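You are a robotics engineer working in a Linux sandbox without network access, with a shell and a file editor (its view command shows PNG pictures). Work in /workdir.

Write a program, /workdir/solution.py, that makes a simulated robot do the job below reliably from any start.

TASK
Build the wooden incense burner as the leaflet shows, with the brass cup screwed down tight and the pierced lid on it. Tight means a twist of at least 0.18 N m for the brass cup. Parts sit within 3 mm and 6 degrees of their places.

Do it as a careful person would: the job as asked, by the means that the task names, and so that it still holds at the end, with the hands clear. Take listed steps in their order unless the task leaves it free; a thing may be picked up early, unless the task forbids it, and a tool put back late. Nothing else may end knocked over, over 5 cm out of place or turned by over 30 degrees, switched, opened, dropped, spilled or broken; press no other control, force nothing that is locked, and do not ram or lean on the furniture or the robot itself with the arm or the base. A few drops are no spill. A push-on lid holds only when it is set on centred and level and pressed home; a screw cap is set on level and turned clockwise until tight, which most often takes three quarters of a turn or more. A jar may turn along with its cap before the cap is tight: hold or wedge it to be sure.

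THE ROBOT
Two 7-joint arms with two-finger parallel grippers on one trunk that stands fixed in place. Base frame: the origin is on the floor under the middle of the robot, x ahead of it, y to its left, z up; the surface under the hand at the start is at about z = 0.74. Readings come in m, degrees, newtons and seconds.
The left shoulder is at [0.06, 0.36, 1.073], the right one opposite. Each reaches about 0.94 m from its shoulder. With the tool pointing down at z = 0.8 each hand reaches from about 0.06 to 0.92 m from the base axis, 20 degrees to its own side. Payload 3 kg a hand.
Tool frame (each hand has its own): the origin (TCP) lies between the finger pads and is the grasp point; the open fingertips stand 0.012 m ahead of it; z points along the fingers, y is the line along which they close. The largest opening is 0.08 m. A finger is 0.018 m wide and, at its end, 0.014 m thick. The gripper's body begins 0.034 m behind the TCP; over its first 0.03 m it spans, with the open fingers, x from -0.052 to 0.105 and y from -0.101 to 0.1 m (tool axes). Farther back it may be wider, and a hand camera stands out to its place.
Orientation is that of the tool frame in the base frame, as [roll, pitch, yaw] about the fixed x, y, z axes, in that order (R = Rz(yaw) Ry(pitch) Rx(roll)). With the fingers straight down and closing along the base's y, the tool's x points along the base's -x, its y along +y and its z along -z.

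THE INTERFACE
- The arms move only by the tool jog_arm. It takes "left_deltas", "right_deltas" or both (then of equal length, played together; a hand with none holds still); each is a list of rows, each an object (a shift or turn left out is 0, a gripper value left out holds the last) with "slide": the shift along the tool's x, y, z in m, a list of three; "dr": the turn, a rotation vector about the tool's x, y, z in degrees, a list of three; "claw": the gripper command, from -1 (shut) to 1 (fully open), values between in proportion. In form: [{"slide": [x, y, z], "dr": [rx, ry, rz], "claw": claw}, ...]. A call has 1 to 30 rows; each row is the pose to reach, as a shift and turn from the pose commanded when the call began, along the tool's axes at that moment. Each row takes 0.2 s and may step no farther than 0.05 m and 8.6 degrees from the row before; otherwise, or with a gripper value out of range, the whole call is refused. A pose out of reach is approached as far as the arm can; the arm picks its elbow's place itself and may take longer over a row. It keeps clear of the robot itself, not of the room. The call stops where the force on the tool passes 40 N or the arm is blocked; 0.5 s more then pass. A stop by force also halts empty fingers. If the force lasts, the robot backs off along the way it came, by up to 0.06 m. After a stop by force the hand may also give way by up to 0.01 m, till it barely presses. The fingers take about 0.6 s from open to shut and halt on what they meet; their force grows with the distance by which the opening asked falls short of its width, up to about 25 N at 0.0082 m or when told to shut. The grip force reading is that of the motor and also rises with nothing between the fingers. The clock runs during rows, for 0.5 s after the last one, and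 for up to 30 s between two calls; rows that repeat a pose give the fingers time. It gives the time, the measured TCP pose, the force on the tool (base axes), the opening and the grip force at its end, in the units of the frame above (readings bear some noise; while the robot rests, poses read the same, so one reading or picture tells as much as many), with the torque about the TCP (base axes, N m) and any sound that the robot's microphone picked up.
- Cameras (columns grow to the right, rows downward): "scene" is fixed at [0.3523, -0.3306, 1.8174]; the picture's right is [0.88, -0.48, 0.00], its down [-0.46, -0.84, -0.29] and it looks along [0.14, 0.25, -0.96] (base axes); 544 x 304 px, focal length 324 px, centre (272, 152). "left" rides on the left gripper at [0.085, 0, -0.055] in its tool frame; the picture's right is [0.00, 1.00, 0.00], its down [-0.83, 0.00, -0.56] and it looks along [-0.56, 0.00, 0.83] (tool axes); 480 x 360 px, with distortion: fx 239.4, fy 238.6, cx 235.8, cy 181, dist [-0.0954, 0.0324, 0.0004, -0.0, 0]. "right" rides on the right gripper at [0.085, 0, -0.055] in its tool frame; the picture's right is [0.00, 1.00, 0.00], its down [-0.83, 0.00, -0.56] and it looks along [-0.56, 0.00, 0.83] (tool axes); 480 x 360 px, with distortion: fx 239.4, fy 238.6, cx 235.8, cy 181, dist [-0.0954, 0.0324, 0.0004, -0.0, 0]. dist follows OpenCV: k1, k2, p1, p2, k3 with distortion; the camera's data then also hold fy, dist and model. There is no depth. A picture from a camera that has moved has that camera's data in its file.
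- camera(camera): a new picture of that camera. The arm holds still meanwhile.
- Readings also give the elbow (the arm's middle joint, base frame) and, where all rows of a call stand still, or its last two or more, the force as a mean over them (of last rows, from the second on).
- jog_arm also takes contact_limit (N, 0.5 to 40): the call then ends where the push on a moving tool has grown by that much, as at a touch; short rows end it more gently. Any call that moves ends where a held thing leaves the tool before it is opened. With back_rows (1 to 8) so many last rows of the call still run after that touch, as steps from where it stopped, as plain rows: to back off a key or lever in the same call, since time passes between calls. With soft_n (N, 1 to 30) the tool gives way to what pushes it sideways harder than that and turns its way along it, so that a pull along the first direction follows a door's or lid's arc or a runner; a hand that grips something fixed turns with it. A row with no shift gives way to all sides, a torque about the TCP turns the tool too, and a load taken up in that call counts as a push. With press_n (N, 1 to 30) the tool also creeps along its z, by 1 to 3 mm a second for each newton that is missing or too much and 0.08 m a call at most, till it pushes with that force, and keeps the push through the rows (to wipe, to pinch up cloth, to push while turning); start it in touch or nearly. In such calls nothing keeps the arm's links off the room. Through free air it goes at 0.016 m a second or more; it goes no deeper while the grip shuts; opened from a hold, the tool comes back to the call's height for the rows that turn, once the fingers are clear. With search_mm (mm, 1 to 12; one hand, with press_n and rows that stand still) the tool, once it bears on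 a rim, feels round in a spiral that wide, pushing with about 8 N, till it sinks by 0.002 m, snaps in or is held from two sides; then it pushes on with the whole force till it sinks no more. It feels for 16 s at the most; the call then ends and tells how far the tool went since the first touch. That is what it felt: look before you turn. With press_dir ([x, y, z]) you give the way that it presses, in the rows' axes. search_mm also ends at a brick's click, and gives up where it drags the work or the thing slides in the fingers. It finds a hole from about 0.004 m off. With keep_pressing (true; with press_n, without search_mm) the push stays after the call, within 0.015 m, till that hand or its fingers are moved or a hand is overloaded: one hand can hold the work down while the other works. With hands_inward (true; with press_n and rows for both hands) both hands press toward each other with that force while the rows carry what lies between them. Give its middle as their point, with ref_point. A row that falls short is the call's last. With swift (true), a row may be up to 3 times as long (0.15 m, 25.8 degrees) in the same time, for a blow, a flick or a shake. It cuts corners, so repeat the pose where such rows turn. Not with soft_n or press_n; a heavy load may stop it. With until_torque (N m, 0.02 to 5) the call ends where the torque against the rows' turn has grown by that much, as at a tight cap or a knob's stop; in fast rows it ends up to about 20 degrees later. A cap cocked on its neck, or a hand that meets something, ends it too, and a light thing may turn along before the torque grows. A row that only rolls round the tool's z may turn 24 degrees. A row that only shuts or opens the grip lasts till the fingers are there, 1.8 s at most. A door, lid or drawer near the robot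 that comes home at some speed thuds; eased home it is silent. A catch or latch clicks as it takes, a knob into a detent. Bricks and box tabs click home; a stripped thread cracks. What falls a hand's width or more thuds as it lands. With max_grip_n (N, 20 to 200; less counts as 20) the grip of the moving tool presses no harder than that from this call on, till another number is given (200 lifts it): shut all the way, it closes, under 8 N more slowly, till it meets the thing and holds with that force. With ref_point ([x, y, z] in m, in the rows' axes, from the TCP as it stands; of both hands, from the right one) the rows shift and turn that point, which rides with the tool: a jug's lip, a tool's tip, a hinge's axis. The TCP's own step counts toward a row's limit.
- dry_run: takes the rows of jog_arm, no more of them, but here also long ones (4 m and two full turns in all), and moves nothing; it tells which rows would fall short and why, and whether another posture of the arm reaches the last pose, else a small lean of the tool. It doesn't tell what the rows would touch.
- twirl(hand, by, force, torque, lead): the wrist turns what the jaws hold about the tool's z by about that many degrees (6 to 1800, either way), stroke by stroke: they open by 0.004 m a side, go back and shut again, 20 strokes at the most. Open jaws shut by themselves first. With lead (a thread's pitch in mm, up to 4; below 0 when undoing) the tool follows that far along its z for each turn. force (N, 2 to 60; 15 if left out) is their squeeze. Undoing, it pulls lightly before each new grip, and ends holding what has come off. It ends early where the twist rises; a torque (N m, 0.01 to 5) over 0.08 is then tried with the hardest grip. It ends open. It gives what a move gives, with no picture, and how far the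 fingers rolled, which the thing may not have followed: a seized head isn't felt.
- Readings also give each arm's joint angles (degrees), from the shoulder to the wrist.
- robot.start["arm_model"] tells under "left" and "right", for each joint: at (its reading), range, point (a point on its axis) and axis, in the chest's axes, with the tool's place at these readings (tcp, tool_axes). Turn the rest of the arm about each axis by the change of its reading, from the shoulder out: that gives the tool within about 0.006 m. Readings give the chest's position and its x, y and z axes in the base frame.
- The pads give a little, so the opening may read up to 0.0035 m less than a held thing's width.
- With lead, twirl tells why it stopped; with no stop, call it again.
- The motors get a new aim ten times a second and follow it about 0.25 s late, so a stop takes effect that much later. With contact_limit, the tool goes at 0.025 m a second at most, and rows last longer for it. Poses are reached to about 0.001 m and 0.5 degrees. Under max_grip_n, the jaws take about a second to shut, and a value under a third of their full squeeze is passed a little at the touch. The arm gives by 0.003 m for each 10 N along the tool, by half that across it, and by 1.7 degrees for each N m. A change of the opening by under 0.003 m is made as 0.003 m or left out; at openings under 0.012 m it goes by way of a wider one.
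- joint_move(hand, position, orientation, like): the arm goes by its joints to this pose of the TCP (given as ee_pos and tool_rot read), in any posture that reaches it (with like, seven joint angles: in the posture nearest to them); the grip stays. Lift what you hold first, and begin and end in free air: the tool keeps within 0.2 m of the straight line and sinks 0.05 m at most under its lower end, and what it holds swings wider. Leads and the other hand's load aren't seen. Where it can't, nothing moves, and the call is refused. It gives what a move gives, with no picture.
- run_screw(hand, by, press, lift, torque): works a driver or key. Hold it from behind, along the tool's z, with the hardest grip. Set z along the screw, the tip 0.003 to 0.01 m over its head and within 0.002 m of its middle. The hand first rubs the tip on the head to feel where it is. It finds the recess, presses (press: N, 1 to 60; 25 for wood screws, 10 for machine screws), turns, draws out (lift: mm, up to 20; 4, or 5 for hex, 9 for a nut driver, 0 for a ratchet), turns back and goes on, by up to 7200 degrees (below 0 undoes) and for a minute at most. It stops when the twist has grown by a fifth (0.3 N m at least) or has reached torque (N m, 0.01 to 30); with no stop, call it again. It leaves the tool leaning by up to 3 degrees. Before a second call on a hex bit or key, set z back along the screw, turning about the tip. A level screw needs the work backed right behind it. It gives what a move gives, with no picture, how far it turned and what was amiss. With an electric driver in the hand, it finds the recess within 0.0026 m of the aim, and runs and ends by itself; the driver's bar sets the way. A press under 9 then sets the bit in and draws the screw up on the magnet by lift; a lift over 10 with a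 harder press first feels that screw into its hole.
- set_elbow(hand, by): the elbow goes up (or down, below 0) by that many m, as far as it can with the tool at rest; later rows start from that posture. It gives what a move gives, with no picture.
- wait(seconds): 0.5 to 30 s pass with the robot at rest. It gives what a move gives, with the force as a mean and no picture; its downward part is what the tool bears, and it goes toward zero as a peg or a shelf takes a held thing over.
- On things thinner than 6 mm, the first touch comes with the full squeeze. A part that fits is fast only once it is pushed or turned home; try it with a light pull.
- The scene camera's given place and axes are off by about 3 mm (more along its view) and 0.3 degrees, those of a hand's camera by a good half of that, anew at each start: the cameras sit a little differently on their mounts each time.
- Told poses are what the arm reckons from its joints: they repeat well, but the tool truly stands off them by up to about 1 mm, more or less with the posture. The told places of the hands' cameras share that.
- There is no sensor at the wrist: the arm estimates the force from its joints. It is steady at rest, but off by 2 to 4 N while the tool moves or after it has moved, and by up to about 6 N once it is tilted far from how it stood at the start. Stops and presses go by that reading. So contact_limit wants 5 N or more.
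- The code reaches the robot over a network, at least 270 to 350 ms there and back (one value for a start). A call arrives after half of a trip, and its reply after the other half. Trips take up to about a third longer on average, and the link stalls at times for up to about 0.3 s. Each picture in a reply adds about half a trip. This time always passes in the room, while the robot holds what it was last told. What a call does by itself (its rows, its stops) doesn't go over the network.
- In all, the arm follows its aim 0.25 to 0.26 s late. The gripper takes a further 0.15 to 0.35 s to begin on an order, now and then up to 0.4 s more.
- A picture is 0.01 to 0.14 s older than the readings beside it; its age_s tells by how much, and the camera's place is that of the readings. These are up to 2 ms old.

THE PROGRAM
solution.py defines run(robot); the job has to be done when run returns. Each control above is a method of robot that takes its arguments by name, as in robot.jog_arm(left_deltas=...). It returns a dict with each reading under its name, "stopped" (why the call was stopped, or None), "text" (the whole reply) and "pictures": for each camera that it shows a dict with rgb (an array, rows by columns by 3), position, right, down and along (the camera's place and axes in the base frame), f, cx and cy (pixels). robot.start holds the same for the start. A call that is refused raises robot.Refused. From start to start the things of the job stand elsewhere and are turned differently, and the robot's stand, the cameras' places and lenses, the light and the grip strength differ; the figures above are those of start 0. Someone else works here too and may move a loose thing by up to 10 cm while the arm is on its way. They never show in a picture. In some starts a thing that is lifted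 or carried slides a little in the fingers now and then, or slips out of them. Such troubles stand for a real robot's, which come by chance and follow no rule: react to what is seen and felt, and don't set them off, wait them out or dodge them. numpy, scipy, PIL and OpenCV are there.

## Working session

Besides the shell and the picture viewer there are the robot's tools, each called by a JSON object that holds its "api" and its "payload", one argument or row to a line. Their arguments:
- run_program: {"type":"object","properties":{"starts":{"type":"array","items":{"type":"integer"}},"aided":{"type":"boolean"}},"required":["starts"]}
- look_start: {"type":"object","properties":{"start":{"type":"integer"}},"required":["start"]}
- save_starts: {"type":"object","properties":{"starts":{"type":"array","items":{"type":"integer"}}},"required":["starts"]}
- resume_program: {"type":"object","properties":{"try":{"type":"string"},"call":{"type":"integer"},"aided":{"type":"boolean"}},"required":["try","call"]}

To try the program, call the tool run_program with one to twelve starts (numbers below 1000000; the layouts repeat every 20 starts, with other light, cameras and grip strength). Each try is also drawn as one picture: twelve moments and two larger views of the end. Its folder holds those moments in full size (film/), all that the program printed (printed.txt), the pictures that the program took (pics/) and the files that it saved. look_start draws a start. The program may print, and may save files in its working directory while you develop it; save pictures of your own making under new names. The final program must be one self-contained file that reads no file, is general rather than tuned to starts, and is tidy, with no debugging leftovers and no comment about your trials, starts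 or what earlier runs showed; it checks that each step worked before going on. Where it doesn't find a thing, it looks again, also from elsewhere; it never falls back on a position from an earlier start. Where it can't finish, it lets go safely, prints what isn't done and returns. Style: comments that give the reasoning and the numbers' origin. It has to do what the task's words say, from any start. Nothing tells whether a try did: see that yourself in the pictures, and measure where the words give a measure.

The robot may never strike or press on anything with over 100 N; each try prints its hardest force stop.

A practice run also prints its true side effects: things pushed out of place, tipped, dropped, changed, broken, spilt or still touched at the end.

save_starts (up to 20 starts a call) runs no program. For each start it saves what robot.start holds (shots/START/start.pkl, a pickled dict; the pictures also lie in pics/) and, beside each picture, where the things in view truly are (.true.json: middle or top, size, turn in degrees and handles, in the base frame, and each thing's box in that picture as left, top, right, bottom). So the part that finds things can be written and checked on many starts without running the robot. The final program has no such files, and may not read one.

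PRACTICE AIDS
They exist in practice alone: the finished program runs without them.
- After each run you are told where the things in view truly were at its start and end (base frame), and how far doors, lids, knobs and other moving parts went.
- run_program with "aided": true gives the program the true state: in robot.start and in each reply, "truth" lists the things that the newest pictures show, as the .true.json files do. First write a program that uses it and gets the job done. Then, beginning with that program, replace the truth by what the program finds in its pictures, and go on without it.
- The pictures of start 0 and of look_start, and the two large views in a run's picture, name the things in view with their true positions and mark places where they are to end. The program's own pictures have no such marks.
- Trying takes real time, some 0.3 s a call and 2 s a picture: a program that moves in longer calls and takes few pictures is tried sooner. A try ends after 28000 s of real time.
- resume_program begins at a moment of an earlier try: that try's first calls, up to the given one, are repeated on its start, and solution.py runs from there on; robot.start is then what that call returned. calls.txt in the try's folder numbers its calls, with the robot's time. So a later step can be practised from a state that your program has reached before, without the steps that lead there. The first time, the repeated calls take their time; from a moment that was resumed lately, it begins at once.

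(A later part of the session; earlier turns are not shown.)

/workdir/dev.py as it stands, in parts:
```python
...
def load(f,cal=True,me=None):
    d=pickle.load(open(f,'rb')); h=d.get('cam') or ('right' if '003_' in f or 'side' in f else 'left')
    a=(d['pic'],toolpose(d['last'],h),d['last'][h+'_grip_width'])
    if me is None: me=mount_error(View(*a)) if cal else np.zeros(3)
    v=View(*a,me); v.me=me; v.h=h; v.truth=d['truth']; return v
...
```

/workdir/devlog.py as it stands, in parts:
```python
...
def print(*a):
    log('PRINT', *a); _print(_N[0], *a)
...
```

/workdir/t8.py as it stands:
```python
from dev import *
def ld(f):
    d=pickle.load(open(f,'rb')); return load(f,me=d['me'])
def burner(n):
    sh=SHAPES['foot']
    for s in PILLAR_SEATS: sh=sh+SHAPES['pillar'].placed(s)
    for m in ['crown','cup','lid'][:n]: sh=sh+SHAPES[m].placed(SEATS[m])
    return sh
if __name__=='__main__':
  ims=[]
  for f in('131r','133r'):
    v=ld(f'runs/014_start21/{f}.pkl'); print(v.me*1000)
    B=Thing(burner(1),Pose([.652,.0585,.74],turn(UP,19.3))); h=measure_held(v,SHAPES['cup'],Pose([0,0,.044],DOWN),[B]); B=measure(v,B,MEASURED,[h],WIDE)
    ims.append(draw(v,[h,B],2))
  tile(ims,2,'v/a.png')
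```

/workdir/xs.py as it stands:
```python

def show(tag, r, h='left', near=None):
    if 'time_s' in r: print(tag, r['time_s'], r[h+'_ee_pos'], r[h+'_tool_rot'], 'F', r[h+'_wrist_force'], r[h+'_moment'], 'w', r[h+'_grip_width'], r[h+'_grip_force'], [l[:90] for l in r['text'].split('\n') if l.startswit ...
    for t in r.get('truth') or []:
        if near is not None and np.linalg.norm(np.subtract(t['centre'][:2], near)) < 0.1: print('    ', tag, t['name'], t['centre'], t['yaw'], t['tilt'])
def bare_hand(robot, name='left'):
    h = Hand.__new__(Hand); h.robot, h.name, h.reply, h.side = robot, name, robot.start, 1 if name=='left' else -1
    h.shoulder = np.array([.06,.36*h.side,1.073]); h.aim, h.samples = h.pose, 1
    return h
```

View /workdir/runs/056_start313/film.png

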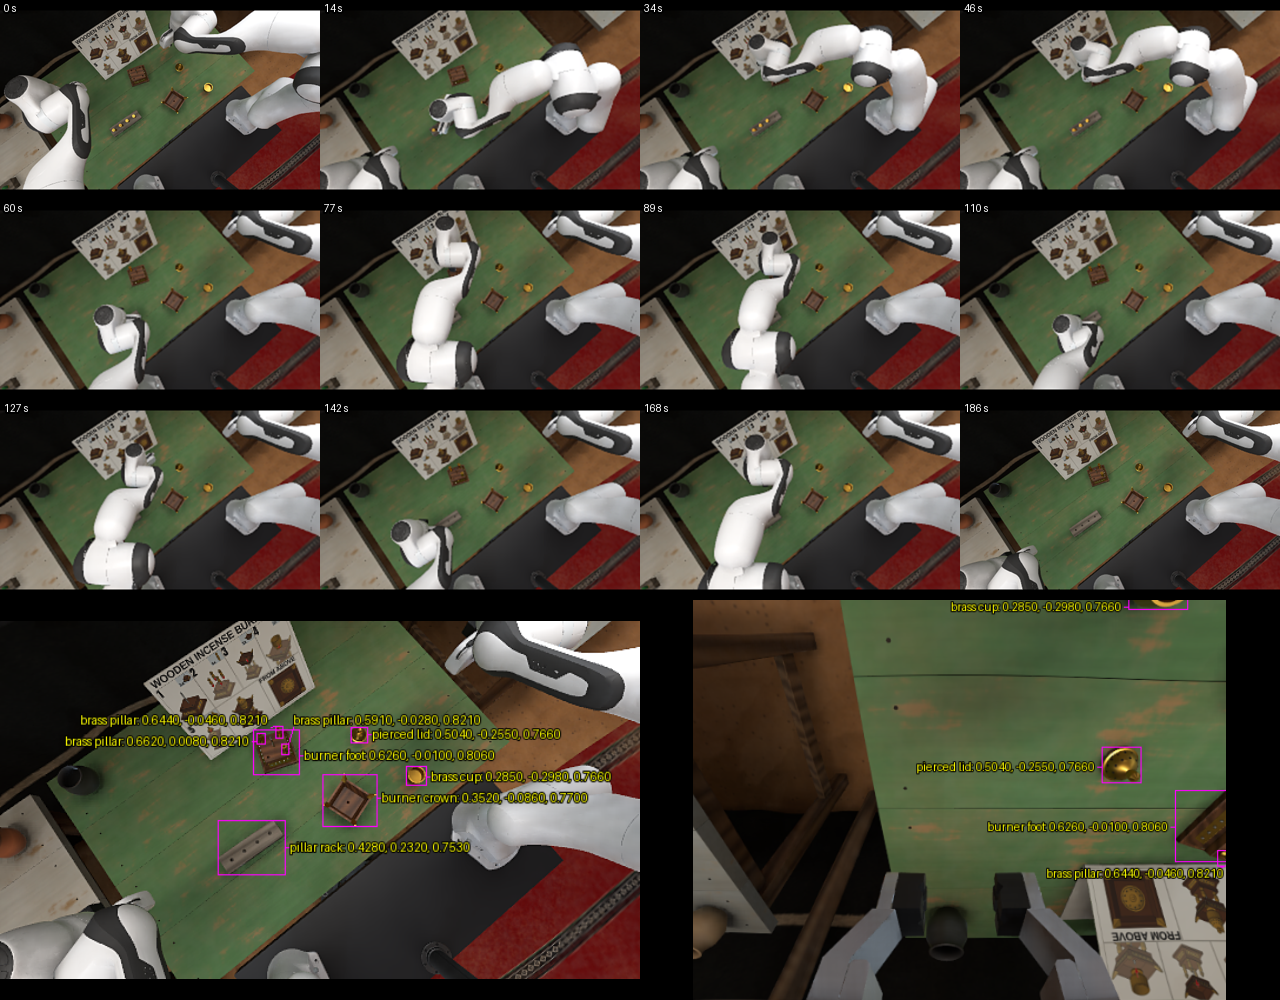

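View /workdir/runs/056_start312/film.png

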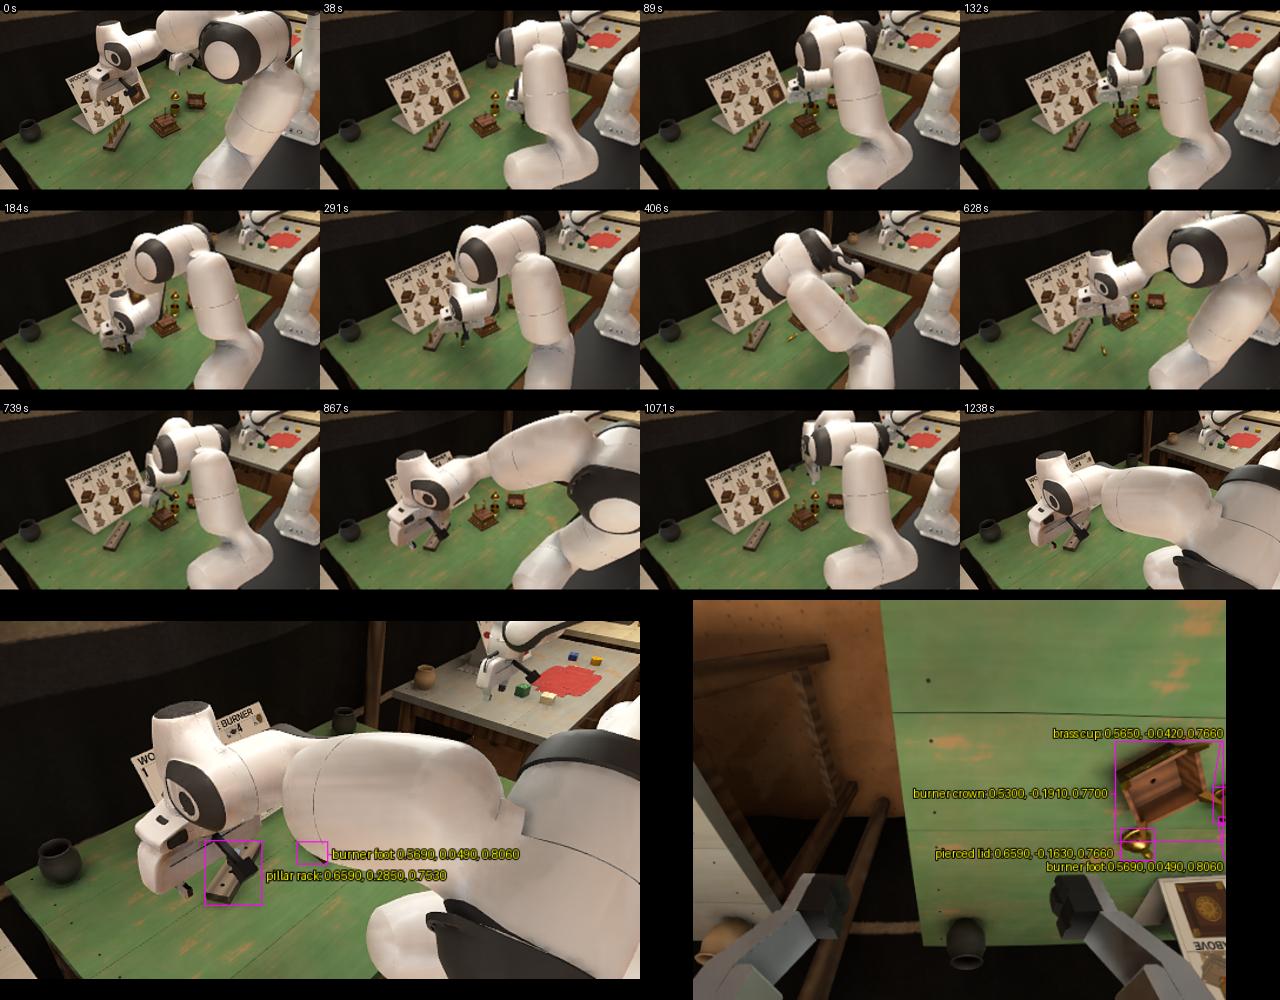

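```bash
cd /workdir; cat xb.sh xr.py devlog.py; cat lp.py; cat ed.py; ls
```

```text
#!/bin/bash
cd /workdir; echo "$1" > /tmp/p.py; ./build.sh "xs.py xr.py /tmp/p.py" >/dev/null

def resumed(robot, later, xy, yaw, tumbled):
    robot.jog_arm(left_deltas=[{'claw': 1}], right_deltas=[{'claw': 1}])
    robot.start = dict(robot.wait(seconds=0.5)); robot.start['pictures'] = {h: robot.camera(camera=h)['pictures'][h] for h in ('left', 'right')}
    robot.start['arm_model'] = {'left': {'point': [[.06, .36, 0]]}, 'right': {'point': [[.06, -.36, 0]]}}
    b = Builder(_Spy(robot)); sh = sum(map(SHAPES['pillar'].placed, PILLAR_SEATS), SHAPES['foot'])
    if 'crown' not in later: sh = sh + SHAPES['crown'].placed(SEATS['crown'])
    if 'screwing' not in later: sh = sh + SHAPES['cup'].placed(SCREWED_DOWN)
    b.table.shapes['burner'] = sh; b.table.things['burner'] = b.table.last_seen['burner'] = Thing(sh, Pose([*xy, TABLE_Z], turn(UP, yaw)), 0.8)
    b.holes, b.later, b.table.tumbled = [], later, set(tumbled); b.table.sought = {'burner', 'rack', *later}
    for h in b.hands: b.table.update(h.view_of(robot.start['pictures'][h.name]))
    b.survey = lambda: None
    return b
def only(name, *idx):
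    global lying_grasps
    full, orig, picks = LYING_HOLDS[name], lying_grasps, [0]
    pick = Builder.pick
    def p(s, n):
        r = pick(s, n); picks[0] += 1; return r
    def g(n, pose):
        LYING_HOLDS[name] = full if picks[0] else [full[i] for i in idx]
        return orig(n, pose)[0 if picks[0] else 1:]
    lying_grasps = g; Builder.pick = p
def auto(robot):
    p = robot.start['left_ee_pos'], robot.start['right_ee_pos']; t = robot.start['time_s']
    A, B = ['crown', 'cup', 'screwing', 'lid'], ['cup', 'screwing', 'lid']
    cases = {361.4: (A, (.531, .078), 76.3, ['crown']), 236.5: (A, (.406, .0935), -1.9, ['crown']), 277.5: (B, (.629, .0715), 21.3, ['cup']), 285.6: (B, (.4605, .0715), 7.6, ['cup'])}
    b = resumed(robot, *cases[min(cases, key=lambda k: abs(k - t))])
    print(b.insist(b.advance), b.todo()); b.hand.park()


# DEV ONLY
import pickle as _pk
_N = [0, 0]; _T = [None]
def _f(x):
    if isinstance(x, Thing): return _f(x.pose) + f's{x.score:.2f}'
    if isinstance(x, Pose): return '(%.1f %.1f %.1f y%.1f t%.1f)' % (*(x.p / MM), x.yaw, min(x.tilt, 180 - x.tilt) if x.tilt > 150 else x.tilt)
    return str(x)
def log(*a):
    open('log.txt', 'a').write(f'{_N[0]} ' + ' '.join(_f(x) for x in a) + '\n')
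class _Spy:
    def __init__(s, r): s._r = r; s.start = r.start; s.Refused = r.Refused; s.truth = None
    def __getattr__(s, n):
        def f(**k):
            _N[0] += 1
            o = getattr(s._r, n)(**k); s.truth = _T[0] = o.get('truth')
            ex = [l[:150] for l in o['text'].split('\n') if l.startswith(('heard', 'stopped')) and 'changed by as much' not in l or 'fall short' in l]
            if n == 'joint_move': log('UNWIND', o[k['hand'] + '_joint angles'])
            if ex: log('  >>', n, *ex)
            return o
        return f
_view_of = Hand.view_of
def _vo(s, pic):
    v = _view_of(s, pic)
    _pk.dump({'pic': pic, 'cam': s.name, 'truth': s.robot.truth, 'me': np.median(s.mount_errors, axis=0), 'last': {k: x for k, x in s.reply.items() if k != 'pictures'}}, open(f'{_N[0]:03d}{s.name[0]}.pkl', 'wb'))
    return v
Hand.view_of = _vo
_update = Table.update
def _up(s, view, wanted=None, held=()):
    old = dict(s.things); _update(s, view, wanted, held)
    log('table', wanted, *[f'{n}{_f(t)}' if t is not old.get(n) else n for n, t in s.things.items()], 'racked', [round(float(p.score), 2) for p in s.racked])
    odd = [(t['name'].split()[-1], t['centre'], t['yaw'], t['tilt']) for t in _T[0] or [] if t['name'].split()[-1] in s.tumbled and t['name'].split()[-1] in s.sought and t['centre'][2] not in (.791, .821)]
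    if odd: log('truth', *odd)
Table.update = _up
_run = run
_print = print
def print(*a):
    log('PRINT', *a); _print(_N[0], *a)
def run(robot):
    _run(_Spy(robot))
import sys,re
d,a,b=sys.argv[1],int(sys.argv[2]),int(sys.argv[3]); pat=sys.argv[4] if len(sys.argv)>4 else 'pinned|choose|no choice|grip|down|PRINT|UNWIND|INJECT'
tr=''
for l in open(f'runs/{d}/log.txt'):
    n=int(l.split()[0]); l=l.rstrip()
    if ' truth ' in l: tr=' '.join('%d,%d,%d/%d'%(*[x*1000 for x in t[1]],t[3]) for t in eval('['+l.split('truth')[1].replace(') (','),(')+']'))
    if a<=n<=b and re.search(pat,l):
        if 'pinned' in l:
            m=re.match(r'(\d+) pinned \(\S+ \S+ \S+ (y\S+ t\S+)\) (\[.*\])',l); l=f'{m[1]} pin {" ".join(m[3].split())} {m[2]} T {tr}'; tr=''
        if ' down ' in l: l=l.split(' [')[0]+(' touch' if 'stopped' in l else '')
        print(re.sub(r'(\d{3})\.\d',r'\1',l.replace(' pillar',''))[:140])
def rep(s,a,b):
    assert s.count(a)==1,(s.count(a),a)
    return s.replace(a,b)
def between(s,a,b,new):
    i=s.index(a); j=s.index(b,i); return s[:i]+new+s[j:]
__pycache__
aided.py
base.py
build.sh
cal1.py
cal2.py
cal3.py
cal4.py
cams.pkl
crop.py
dev.py
devlog.py
e1.py
ed.py
geo.py
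lay.py
lg.sh
lp.py
mont.py
names.py
pics
runs
shots
solution.py
solution_final_v1.py
src
src_ctx2
src_ctx4
src_ctx5
start0
t1.py
t10.py
t11.py
t12.py
t13.py
t14.py
t15.py
t16.py
t17.py
t18.py
t19.py
t2.py
t20.py
t21.py
t22.py
t23.py
t24.py
t25.py
t26.py
t27.py
t28.py
t29.py
t3.py
t4.py
t5.py
t6.py
t7.py
t8.py
t9.py
v
x1.py
xb.sh
xi.py
xj.py
xr.py
xs.py
```

```bash
cd /workdir && head -5 runs/056_start313/calls.txt; tail -22 runs/056_start313/calls.txt | cut -c1-160; ls runs/056_start313/pics | grep png | tr '\n' ' '; echo; grep -v 'jog_arm$\|camera$\|dry_run$' runs/056_start312/calls.txt | cut -c1-200 | head -40; ls runs/056_start312/pics | grep png | tr '\n' ' '; cat t23.py; cat t17.py; cat xi.py xj.py xs.py
```

```text
1 2.3 s jog_arm
2 3.8 s jog_arm
3 4.1 s camera
4 7.1 s jog_arm
5 7.4 s camera
101 159.2 s camera
102 160.5 s jog_arm
103 161.5 s jog_arm
104 162.6 s jog_arm
105 163.6 s jog_arm
106 164.6 s jog_arm
107 165.7 s jog_arm
108 166.7 s jog_arm
109 167.7 s jog_arm
110 168.8 s jog_arm
111 169.8 s jog_arm
112 170.8 s jog_arm
113 171.9 s jog_arm
114 173.1 s jog_arm
115 174.2 s jog_arm
116 175.2 s jog_arm
117 176.2 s jog_arm
118 177.2 s jog_arm
119 178.3 s jog_arm
120 179.3 s jog_arm
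121 181.6 s jog_arm
122 185.7 s jog_arm
000_left.png 000_right.png 000_scene.png 003_right.png 006_right.png 009_right.png 013_right.png 022_right.png 025_right.png 027_right.png 029_right.png 032_right.png 034_right.png 036_right.png 039_right.png 042_right.png 049_left.png 053_left.png 062_left.png 065_left.png 067_left.png 069_left.png 071_left.png 074_left.png 079_left.png 084_left.png 087_left.png 096_left.png 099_left.png 101_left.png 103_left.png 107_left.png 112_left.png 115_left.png 124_left.png 
258 507.6 s joint_move
000_left.png 000_right.png 000_scene.png 003_right.png 008_left.png 012_left.png 021_left.png 034_left.png 038_left.png 041_left.png 043_left.png 050_left.png 059_left.png 062_left.png 064_left.png 068_left.png 073_left.png 077_left.png 085_left.png 088_left.png 090_left.png 094_left.png 098_left.png 102_left.png 112_left.png 115_left.png 118_left.png 120_left.png 123_left.png 128_left.png 144_left.png 148_left.png 150_left.png 152_left.png 158_left.png 173_left.png 176_left.png 179_left.png 181_left.png 186_left.png 196_left.png 200_left.png 202_left.png 204_left.png 206_left.png 208_left.png 211_left.png 216_left.png 225_left.png 228_left.png 230_left.png 233_left.png 235_left.png 240_left.png 244_left.png 247_left.png 249_left.png 251_left.png 257_left.png 271_left.png 274_left.png 276_left.png 279_left.png 284_left.png 298_left.png 304_left.png 306_left.png 308_left.png 313_left.png 321_left.png 323_left.png 325_left.png 327_left.png 330_left.png 334_left.png 336_left.png 338_left.png 340_left.png 345_left.png 359_left.png 362_left.png 365_left.png 367_left.png 372_left.png 386_left.png 389_left.png 391_left.png 393_left.png 398_left.png 408_left.png 411_left.png 414_left.png 417_left.png 424_left.png 427_left.png 429_left.png 431_left.png 434_left.png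 437_left.png 439_left.png 441_left.png 443_left.png 445_left.png 450_right.png 452_right.png 454_right.png 456_right.png 458_right.png 461_left.png 463_left.png 465_left.png 468_left.png 470_left.png 472_left.png 474_left.png 477_left.png 479_left.png 481_left.png 483_left.png 485_left.png 490_right.png 492_right.png 494_right.png 496_right.png 498_right.png 501_left.png 503_left.png 505_left.png 507_left.png 510_left.png 514_right.png 516_right.png 518_right.png 520_right.png 522_right.png 525_left.png 527_left.png 529_left.png 532_left.png 534_left.png 538_right.png 540_right.png 542_right.png 544_right.png 546_right.png 549_left.png 552_left.png 554_left.png 556_left.png 558_left.png 562_right.png 564_right.png 566_right.png 568_right.png 570_right.png 573_left.png 576_left.png 578_left.png 580_left.png 582_left.png 586_right.png 588_right.png 590_right.png 592_right.png 594_right.png 597_left.png 600_left.png 602_left.png 604_left.png 606_left.png 610_right.png 612_right.png 614_right.png 616_right.png 618_right.png 621_left.png 623_left.png 625_left.png 628_left.png 630_left.png 632_left.png 634_left.png 637_left.png 639_left.png 641_left.png 643_left.png 645_left.png from t10 import *
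d=sys.argv[1]; ims=[]
for n in sys.argv[2:]:
    v=ld(glob.glob(f'runs/{d}/{int(n):03d}?.pkl')[0]); ims.append(draw(v,[],1,txt=n))
tile(ims,3,'v/a.png')
from t10 import *
# replay table looks with everything tumbled: list differences to the log and any loose pillar
for d in sys.argv[1:]:
    F=lambda n:glob.glob(f'{d}/{int(n):03d}?.pkl')[0]
    T=Table(); T.tumbled={'pillar','cup','lid'}; held=None; out=[]; ts=[]
    for l in open(d+'/log.txt'):
        m=re.match(r'(\d+) held (\w+) (\([^)]*\))',l)
        if m: held=(m.group(1),Thing(SHAPES[m.group(2)],P(m.group(3))))
        m=re.match(r'(\d+) grip (\w+)',l)
        if m: T.things.pop(m.group(2),None)
        m=re.match(r'(\d+) sits (\w+) (\([^)]*\))s\S+ (\([^)]*\))s(\S+)',l)
        if m and float(m.group(5))>.4:
            n=m.group(2); b=T.things['burner'].pose
            T.add_to_burner(n,SEATS.get(n) or min(PILLAR_SEATS,key=lambda s:length((b@s).p-P(m.group(4)).p)))
        m=re.match(r'(\d+) table (\w+)',l)
        if m:
            v=ld(F(m.group(1))); T.things.pop('pillar',None); t=time.time()
            T.update(v,m.group(2),[held[1]] if held and held[0]==m.group(1) else []); ts.append(time.time()-t)
            for n,p in re.findall(r'(\w+)(\([^)]*\))',l):
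                if n not in T.things: out.append(f'{m.group(1)}:no {n}')
                elif length(T.things[n].pose.p-P(p).p)>.006: out.append(f'{m.group(1)}:{n} off t{T.things[n].pose.tilt:.0f}')
            if 'pillar' in T.things: p=T.things['pillar']; out.append(f'{m.group(1)}:pillar{p.middle[:2].round(2)} t{p.pose.tilt:.0f} s{p.score:.2f} d{length(p.middle-v.pose.p):.2f}')
    print(d[9:],len(ts),'%.1fs'%np.mean(ts),out)

# drop injection
FR = (0.2, 0.75); WHICH = {('crown', 0), ('cup', 0), ('lid', 0), ('cup', 1), ('lid', 1)}
_cnt = {}; _arm = [None]; _rng = [None]
_hover = Builder.hover_at
def _h(s, seat):
    if _rng[0] is None: _rng[0] = np.random.default_rng(int(abs(s.hands[0].robot.start['left_ee_pos'][0]) * 1e4 + s.hands[0].robot.start['pictures']['left']['rgb'].sum() % 1000))
    k = _cnt[s.part] = _cnt.get(s.part, -1) + 1
    if (s.part, k) in WHICH: _arm[0] = _rng[0].uniform(*FR)
    return _hover(s, seat)
Builder.hover_at = _h
_go = Hand.go
def _g(s, goal, opening=None, step=0.04, **o):
    if _arm[0] is None or step != 0.03: return _go(s, goal, opening, step, **o)
    poses = s.path(s.aim, goal, step); k = min(int(_arm[0] * len(poses)), len(poses) - 1); _arm[0] = None
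    poses = poses[:k + 3]; rows = s.rows(poses)
    for r in list(rows.values())[0][max(k - 1, 0):]: r['claw'] = (s.width + .005) / .04 - 1
    s.reply = s.robot.jog_arm(**rows); s.aim = poses[-1]; log('INJECT', k, s.pose)
    raise Setback("the part slipped out of the fingers")
Hand.go = _g

# drops every racked pillar during its lift; stops after the pillars
_rng = [None]; _left = [3]
_rise = Hand.rise
def _r(s, height, aside=(0, 0, 0)):
    if _rng[0] is None: _rng[0] = np.random.default_rng(int(s.robot.start['pictures']['left']['rgb'].sum()))
    if not aside[0] or _left[0] == 0: return _rise(s, height, aside)
    _left[0] -= 1
    start = s.aim; clear = start.raised(.02); away = clear.shifted(aside).raised(length(aside))
    poses = s.path(start, clear, 5 * MM) + s.path(clear, away, 0.02) + s.path(away, away.at_height(height), 0.03)
    k = int(_rng[0].integers(3, 7)); poses = poses[:k + 4]; rows = s.rows(poses)
    for r in list(rows.values())[0][k:]: r['claw'] = (s.width + .005) / .04 - 1
    s.reply = s.robot.jog_arm(**rows); s.aim = poses[-1]; log('INJECT', k, s.pose)
    raise Setback("slip")
Hand.rise = _r
_todo = Builder.todo
Builder.todo = lambda s: _todo(s) if s.holes else []

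def show(tag, r, h='left', near=None):
    if 'time_s' in r: print(tag, r['time_s'], r[h+'_ee_pos'], r[h+'_tool_rot'], 'F', r[h+'_wrist_force'], r[h+'_moment'], 'w', r[h+'_grip_width'], r[h+'_grip_force'], [l[:90] for l in r['text'].split('\n') if l.startswith(('heard','stopped'))])
    for t in r.get('truth') or []:
        if near is not None and np.linalg.norm(np.subtract(t['centre'][:2], near)) < 0.1: print('    ', tag, t['name'], t['centre'], t['yaw'], t['tilt'])
def bare_hand(robot, name='left'):
    h = Hand.__new__(Hand); h.robot, h.name, h.reply, h.side = robot, name, robot.start, 1 if name=='left' else -1
    h.shoulder = np.array([.06,.36*h.side,1.073]); h.aim, h.samples = h.pose, 1
    return h
```

```bash
cd /workdir && grep -n '#DEV' src/*.py | cut -c1-220
```

```text
src/b_vision.py:315:    log('hyp', *[round(float(max(g[0].score for g in guesses[i:j])), 2) for i, j in ((0, 1), (1, 8), (8, 11))])  #DEV
src/e_build.py:145:        log('held', self.part, held, view.tool.inverse() @ held.pose)  #DEV
src/e_build.py:203:        log('pinned', pose, (pose(SHAPES[name].middle) / MM).round(1), table.things[name])  #DEV
src/e_build.py:247:                log('choose', self.hand.name, round(cost, 1), round(self.hand.wrist_turn(option.tool)), option.tool, sum(c < np.inf for c, _ in ranked))  #DEV
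src/e_build.py:250:        log('no choice', self.hand.name, sum(c < np.inf for c, _ in ranked))  #DEV
src/e_build.py:271:        log('grip', name, hand.width, hand.pose.inverse() @ thing.pose)  #DEV
src/e_build.py:331:        log('close', name, seen)  #DEV
src/e_build.py:394:        log('down', hand.pose, hand.reading('wrist_force'), hand.reply['stopped'])  #DEV
src/e_build.py:437:        log('compare', seen, 'off', ((held.pose.p - goal.p) @ view.tool.R / MM).round(1))  #DEV
src/e_build.py:474:            log('push', hand.reading('wrist_force'), hand.reply['stopped'])  #DEV
src/e_build.py:488:            self.compare(seat)  #DEV
src/e_build.py:511:            log('sits', name, burner, part, 'off', ((part.pose.p - goal.p) @ view.tool.R / MM).round(1), round(shows_through(view, burner, part), 2))  #DEV
src/e_build.py:530:            log('count', foot, np.round(scores[-1], 2))  #DEV
src/e_build.py:589:            log('tw', len(free), torque, hand.pose, hand.reading('wrist_force'))  #DEV
src/e_build.py:596:            log('checks', round(enough, 2), checks)  #DEV
src/e_build.py:616:            log('dragged', dragged, resisted)  #DEV
```

```bash
cd /workdir && cp -r src src_ctx6 && cat t10.py | head -60; cat > t30.py <<'E'
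import sys,glob,cv2,numpy as np
d=sys.argv[1]; cols=int(sys.argv[2]); sc=float(sys.argv[3]); ims=[]
for n in sys.argv[4:]:
    f=glob.glob(f'runs/{d}/pics/{int(n):03d}_*.png')[0]; im=cv2.resize(cv2.imread(f),None,fx=sc,fy=sc,interpolation=cv2.INTER_AREA)
    cv2.putText(im,n,(3,14),0,.5,(0,255,255),1); ims.append(im)
while len(ims)%cols: ims.append(ims[0]*0)
cv2.imwrite('v/a.png',np.vstack([np.hstack(ims[i:i+cols]) for i in range(0,len(ims),cols)]))
E
python t30.py 056_start312 5 0.66 123 128 144 148 150 158 173 176 179 186 196 200 204 208 211 216 225 228 233 240 244 247 257 271 276
```

```text
from t8 import *
import re
def P(s):
    m=re.match(r'\((\S+) (\S+) (\S+) y(\S+) t',s); x,y,z,yaw=map(float,m.groups()); return Pose(np.array([x,y,z])*MM,turn(UP,yaw))
def closes():
  for d in sorted(glob.glob('runs/01[78]_start*')):
    rack=None
    for l in open(d+'/log.txt'):
        m=re.search(r'table rack.* rack(\([^)]*\))',l)
        if m: rack=P(m.group(1))
        m=re.match(r'(\d+) close pillar (\([^)]*\))',l)
        if m: yield glob.glob(f'{d}/{int(m.group(1)):03d}?.pkl')[0],rack,P(m.group(2))
if __name__=='__main__':
  R=[];ims=[]
  for f,rack,pil in closes():
    v=ld(f)
    r=measure(v,grounded(SHAPES['rack'],rack),MEASURED,[],(8,4,2))
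    seat=min((r.pose@s for s in RACK_SEATS),key=lambda p:length(p.p-pil.p))
    old=min((rack@s for s in RACK_SEATS),key=lambda p:length(p.p-pil.p))
    blk=Thing(SHAPES['bare rack'],r.pose)
    a=fit(v,Thing(SHAPES['pillar'],seat),(5,5,.01,.01,.01,.01),[blk],(8,4,2,2))
    b=fit(v,Thing(SHAPES['pillar'],Pose(seat.p).at_height(.016)),(5,5,.01,.01,.01,.01),[blk],(8,4,2,2))
    c=fit(v,Thing(SHAPES['pillar'],seat),(5,5,5,.01,.01,.01),[blk],(8,4,2,2))
    T=lambda p:(p@v.tool.R)/MM
    R.append([r.score,r.pose.height/MM,*T(a.pose.p-seat.p)[:2],*T(b.pose.p-seat.p)[:2],*T(c.pose.p-seat.p),*T(b.pose.p-old.p)[:2],*T(pil.p-b.pose.p)[:2],a.score])
    if len(R)%8==1: ims.append(draw(v,[a],5,200,f[9:]))
  R=np.array(R);print('score rz | tied xy | table xy | free xyz | table-hover xy | logged-table | s');print(R.mean(0));print(R.std(0));print(R.min(0));print(R.max(0))
  tile(ims[:6],3,'v/a.png')
```

View /workdir/v/a.png

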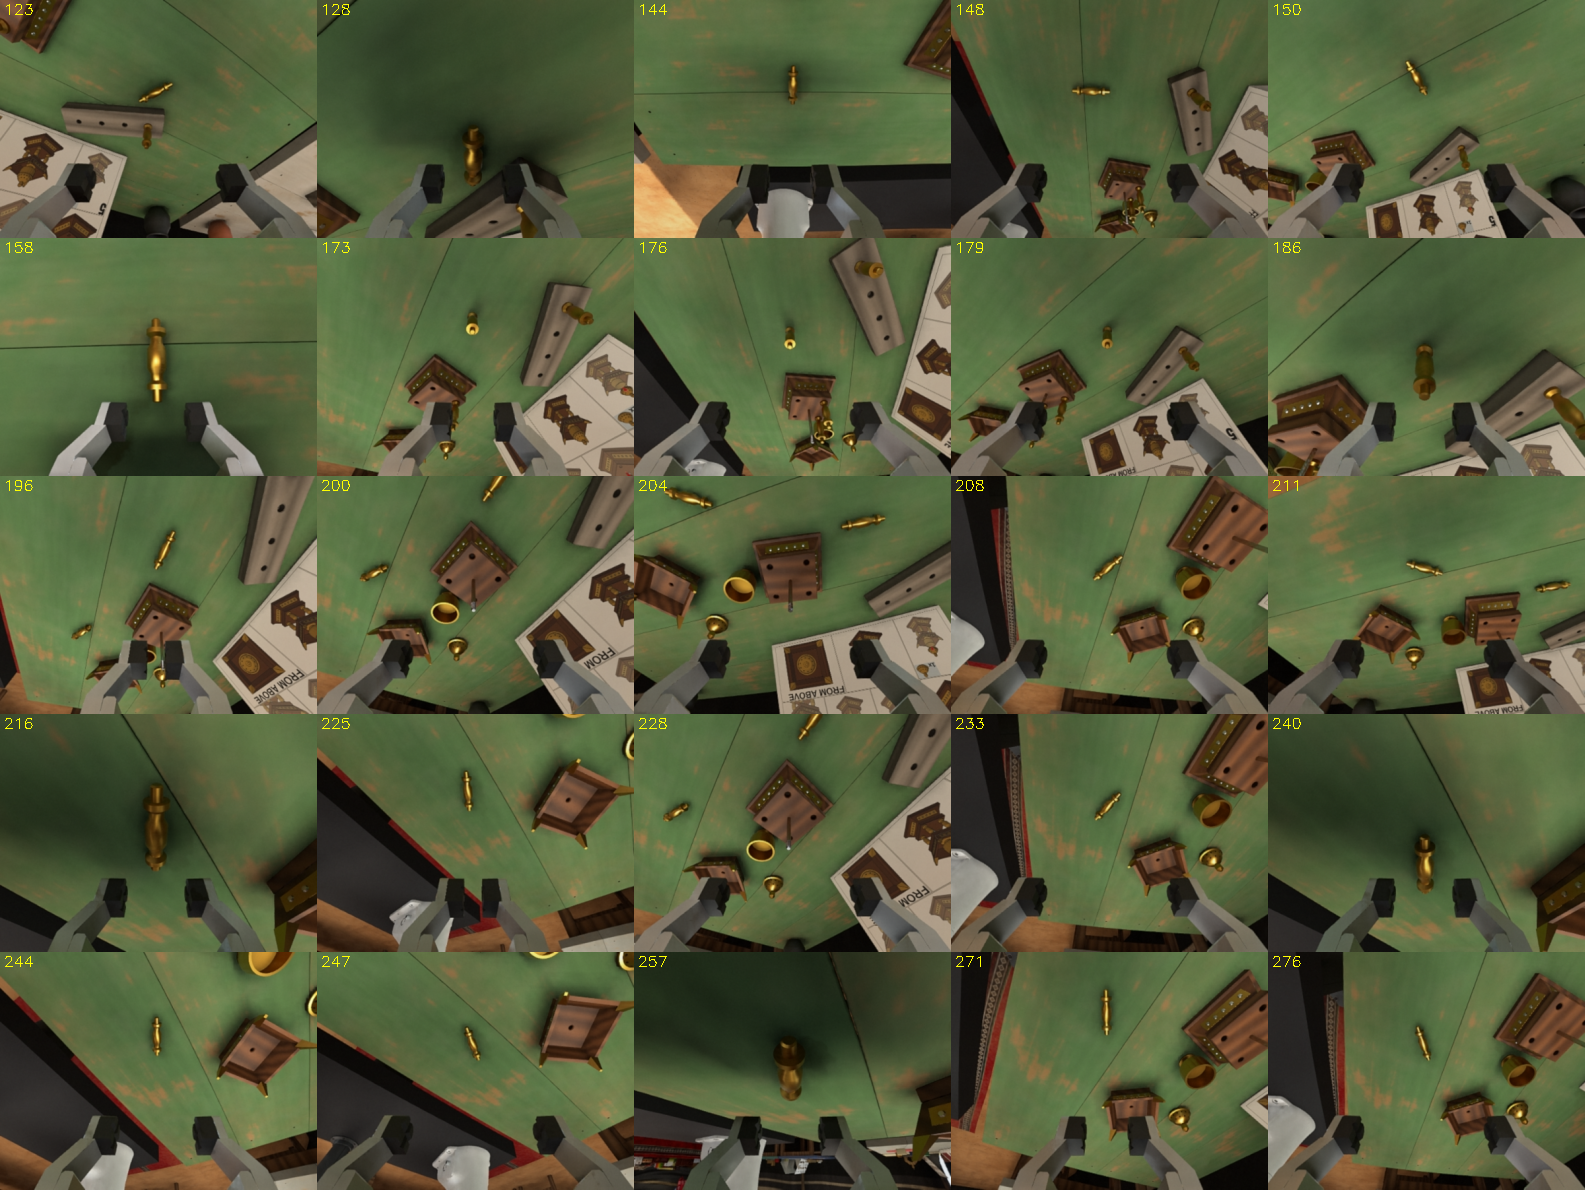

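```bash
cd /workdir && python t30.py 056_start312 5 0.66 298 308 313 321 325 330 334 340 359 367 386 393 398 408 411 414 417 424 427 431; sed -n '150,200p' runs/056_start312/calls.txt | awk '{printf "%s:%s:%s ", $1,$2,substr($4,1,3)}'; python - <<'E'
import json,glob
for n in (173,181,186,196,200,386,393,398,408,411,414,417,424,427):
    j=json.load(open(glob.glob(f'/workdir/runs/056_start312/pics/{n:03d}_*.json')[0])); print(n,j['position'],j['along'])
E
```

```text
150:286.1:jog 151:287.3:jog 152:289.7:jog 153:290.0:cam 154:291.2:jog 155:293.5:jog 156:294.9:jog 157:297.9:jog 158:298.3:dry 159:299.9:jog 160:301.0:jog 161:302.4:jog 162:302.8:cam 163:306.1:jog 164:308.0:jog 165:308.3:cam 166:310.4:jog 167:310.7:cam 168:313.8:jog 169:314.2:cam 170:318.2:jog 171:318.5:cam 172:322.6:jog 173:322.9:cam 174:327.2:jog 175:327.6:cam 176:330.5:dry 177:334.1:jog 178:335.7:jog 179:337.9:jog 180:338.2:cam 181:339.4:jog 182:341.5:jog 183:342.9:jog 184:345.8:jog 185:346.9:jog 186:348.1:jog 187:350.6:jog 188:350.9:cam 189:354.0:jog 190:356.6:jog 191:356.9:cam 192:360.1:jog 193:360.5:cam 194:364.2:jog 195:364.5:cam 196:368.6:jog 197:368.9:cam 198:372.1:dry 199:375.5:jog 200:376.9:jog 173 [0.4675, 0.3319, 1.0059] [0.2838, -0.4839, -0.8278]
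181 [0.3979, 0.2073, 1.0206] [0.5234, 0.2055, -0.827]
186 [0.4447, 0.3007, 0.8859] [0.4607, -0.3209, -0.8276]
196 [0.478, 0.2564, 1.007] [0.2009, -0.5216, -0.8292]
200 [0.5005, 0.1505, 1.0207] [0.3089, -0.4705, -0.8265]
386 [0.4678, 0.3328, 1.0053] [0.2823, -0.4908, -0.8242]
393 [0.3977, 0.2067, 1.0206] [0.5254, 0.2051, -0.8258]
398 [0.4401, 0.2935, 0.8857] [0.4902, -0.2758, -0.8269]
408 [0.5287, 0.2062, 1.0057] [0.2837, -0.4902, -0.8241]
411 [0.5008, 0.1518, 1.0206] [0.3078, -0.4707, -0.8269]
414 [0.5487, 0.3593, 0.9813] [0.5541, -0.0876, -0.8278]
417 [0.5471, 0.3594, 0.9005] [0.5538, -0.0871, -0.828]
424 [0.5193, 0.0522, 1.0082] [0.5466, 0.1288, -0.8275]
427 [0.5188, 0.0521, 0.9106] [0.5443, 0.134, -0.8281]
```

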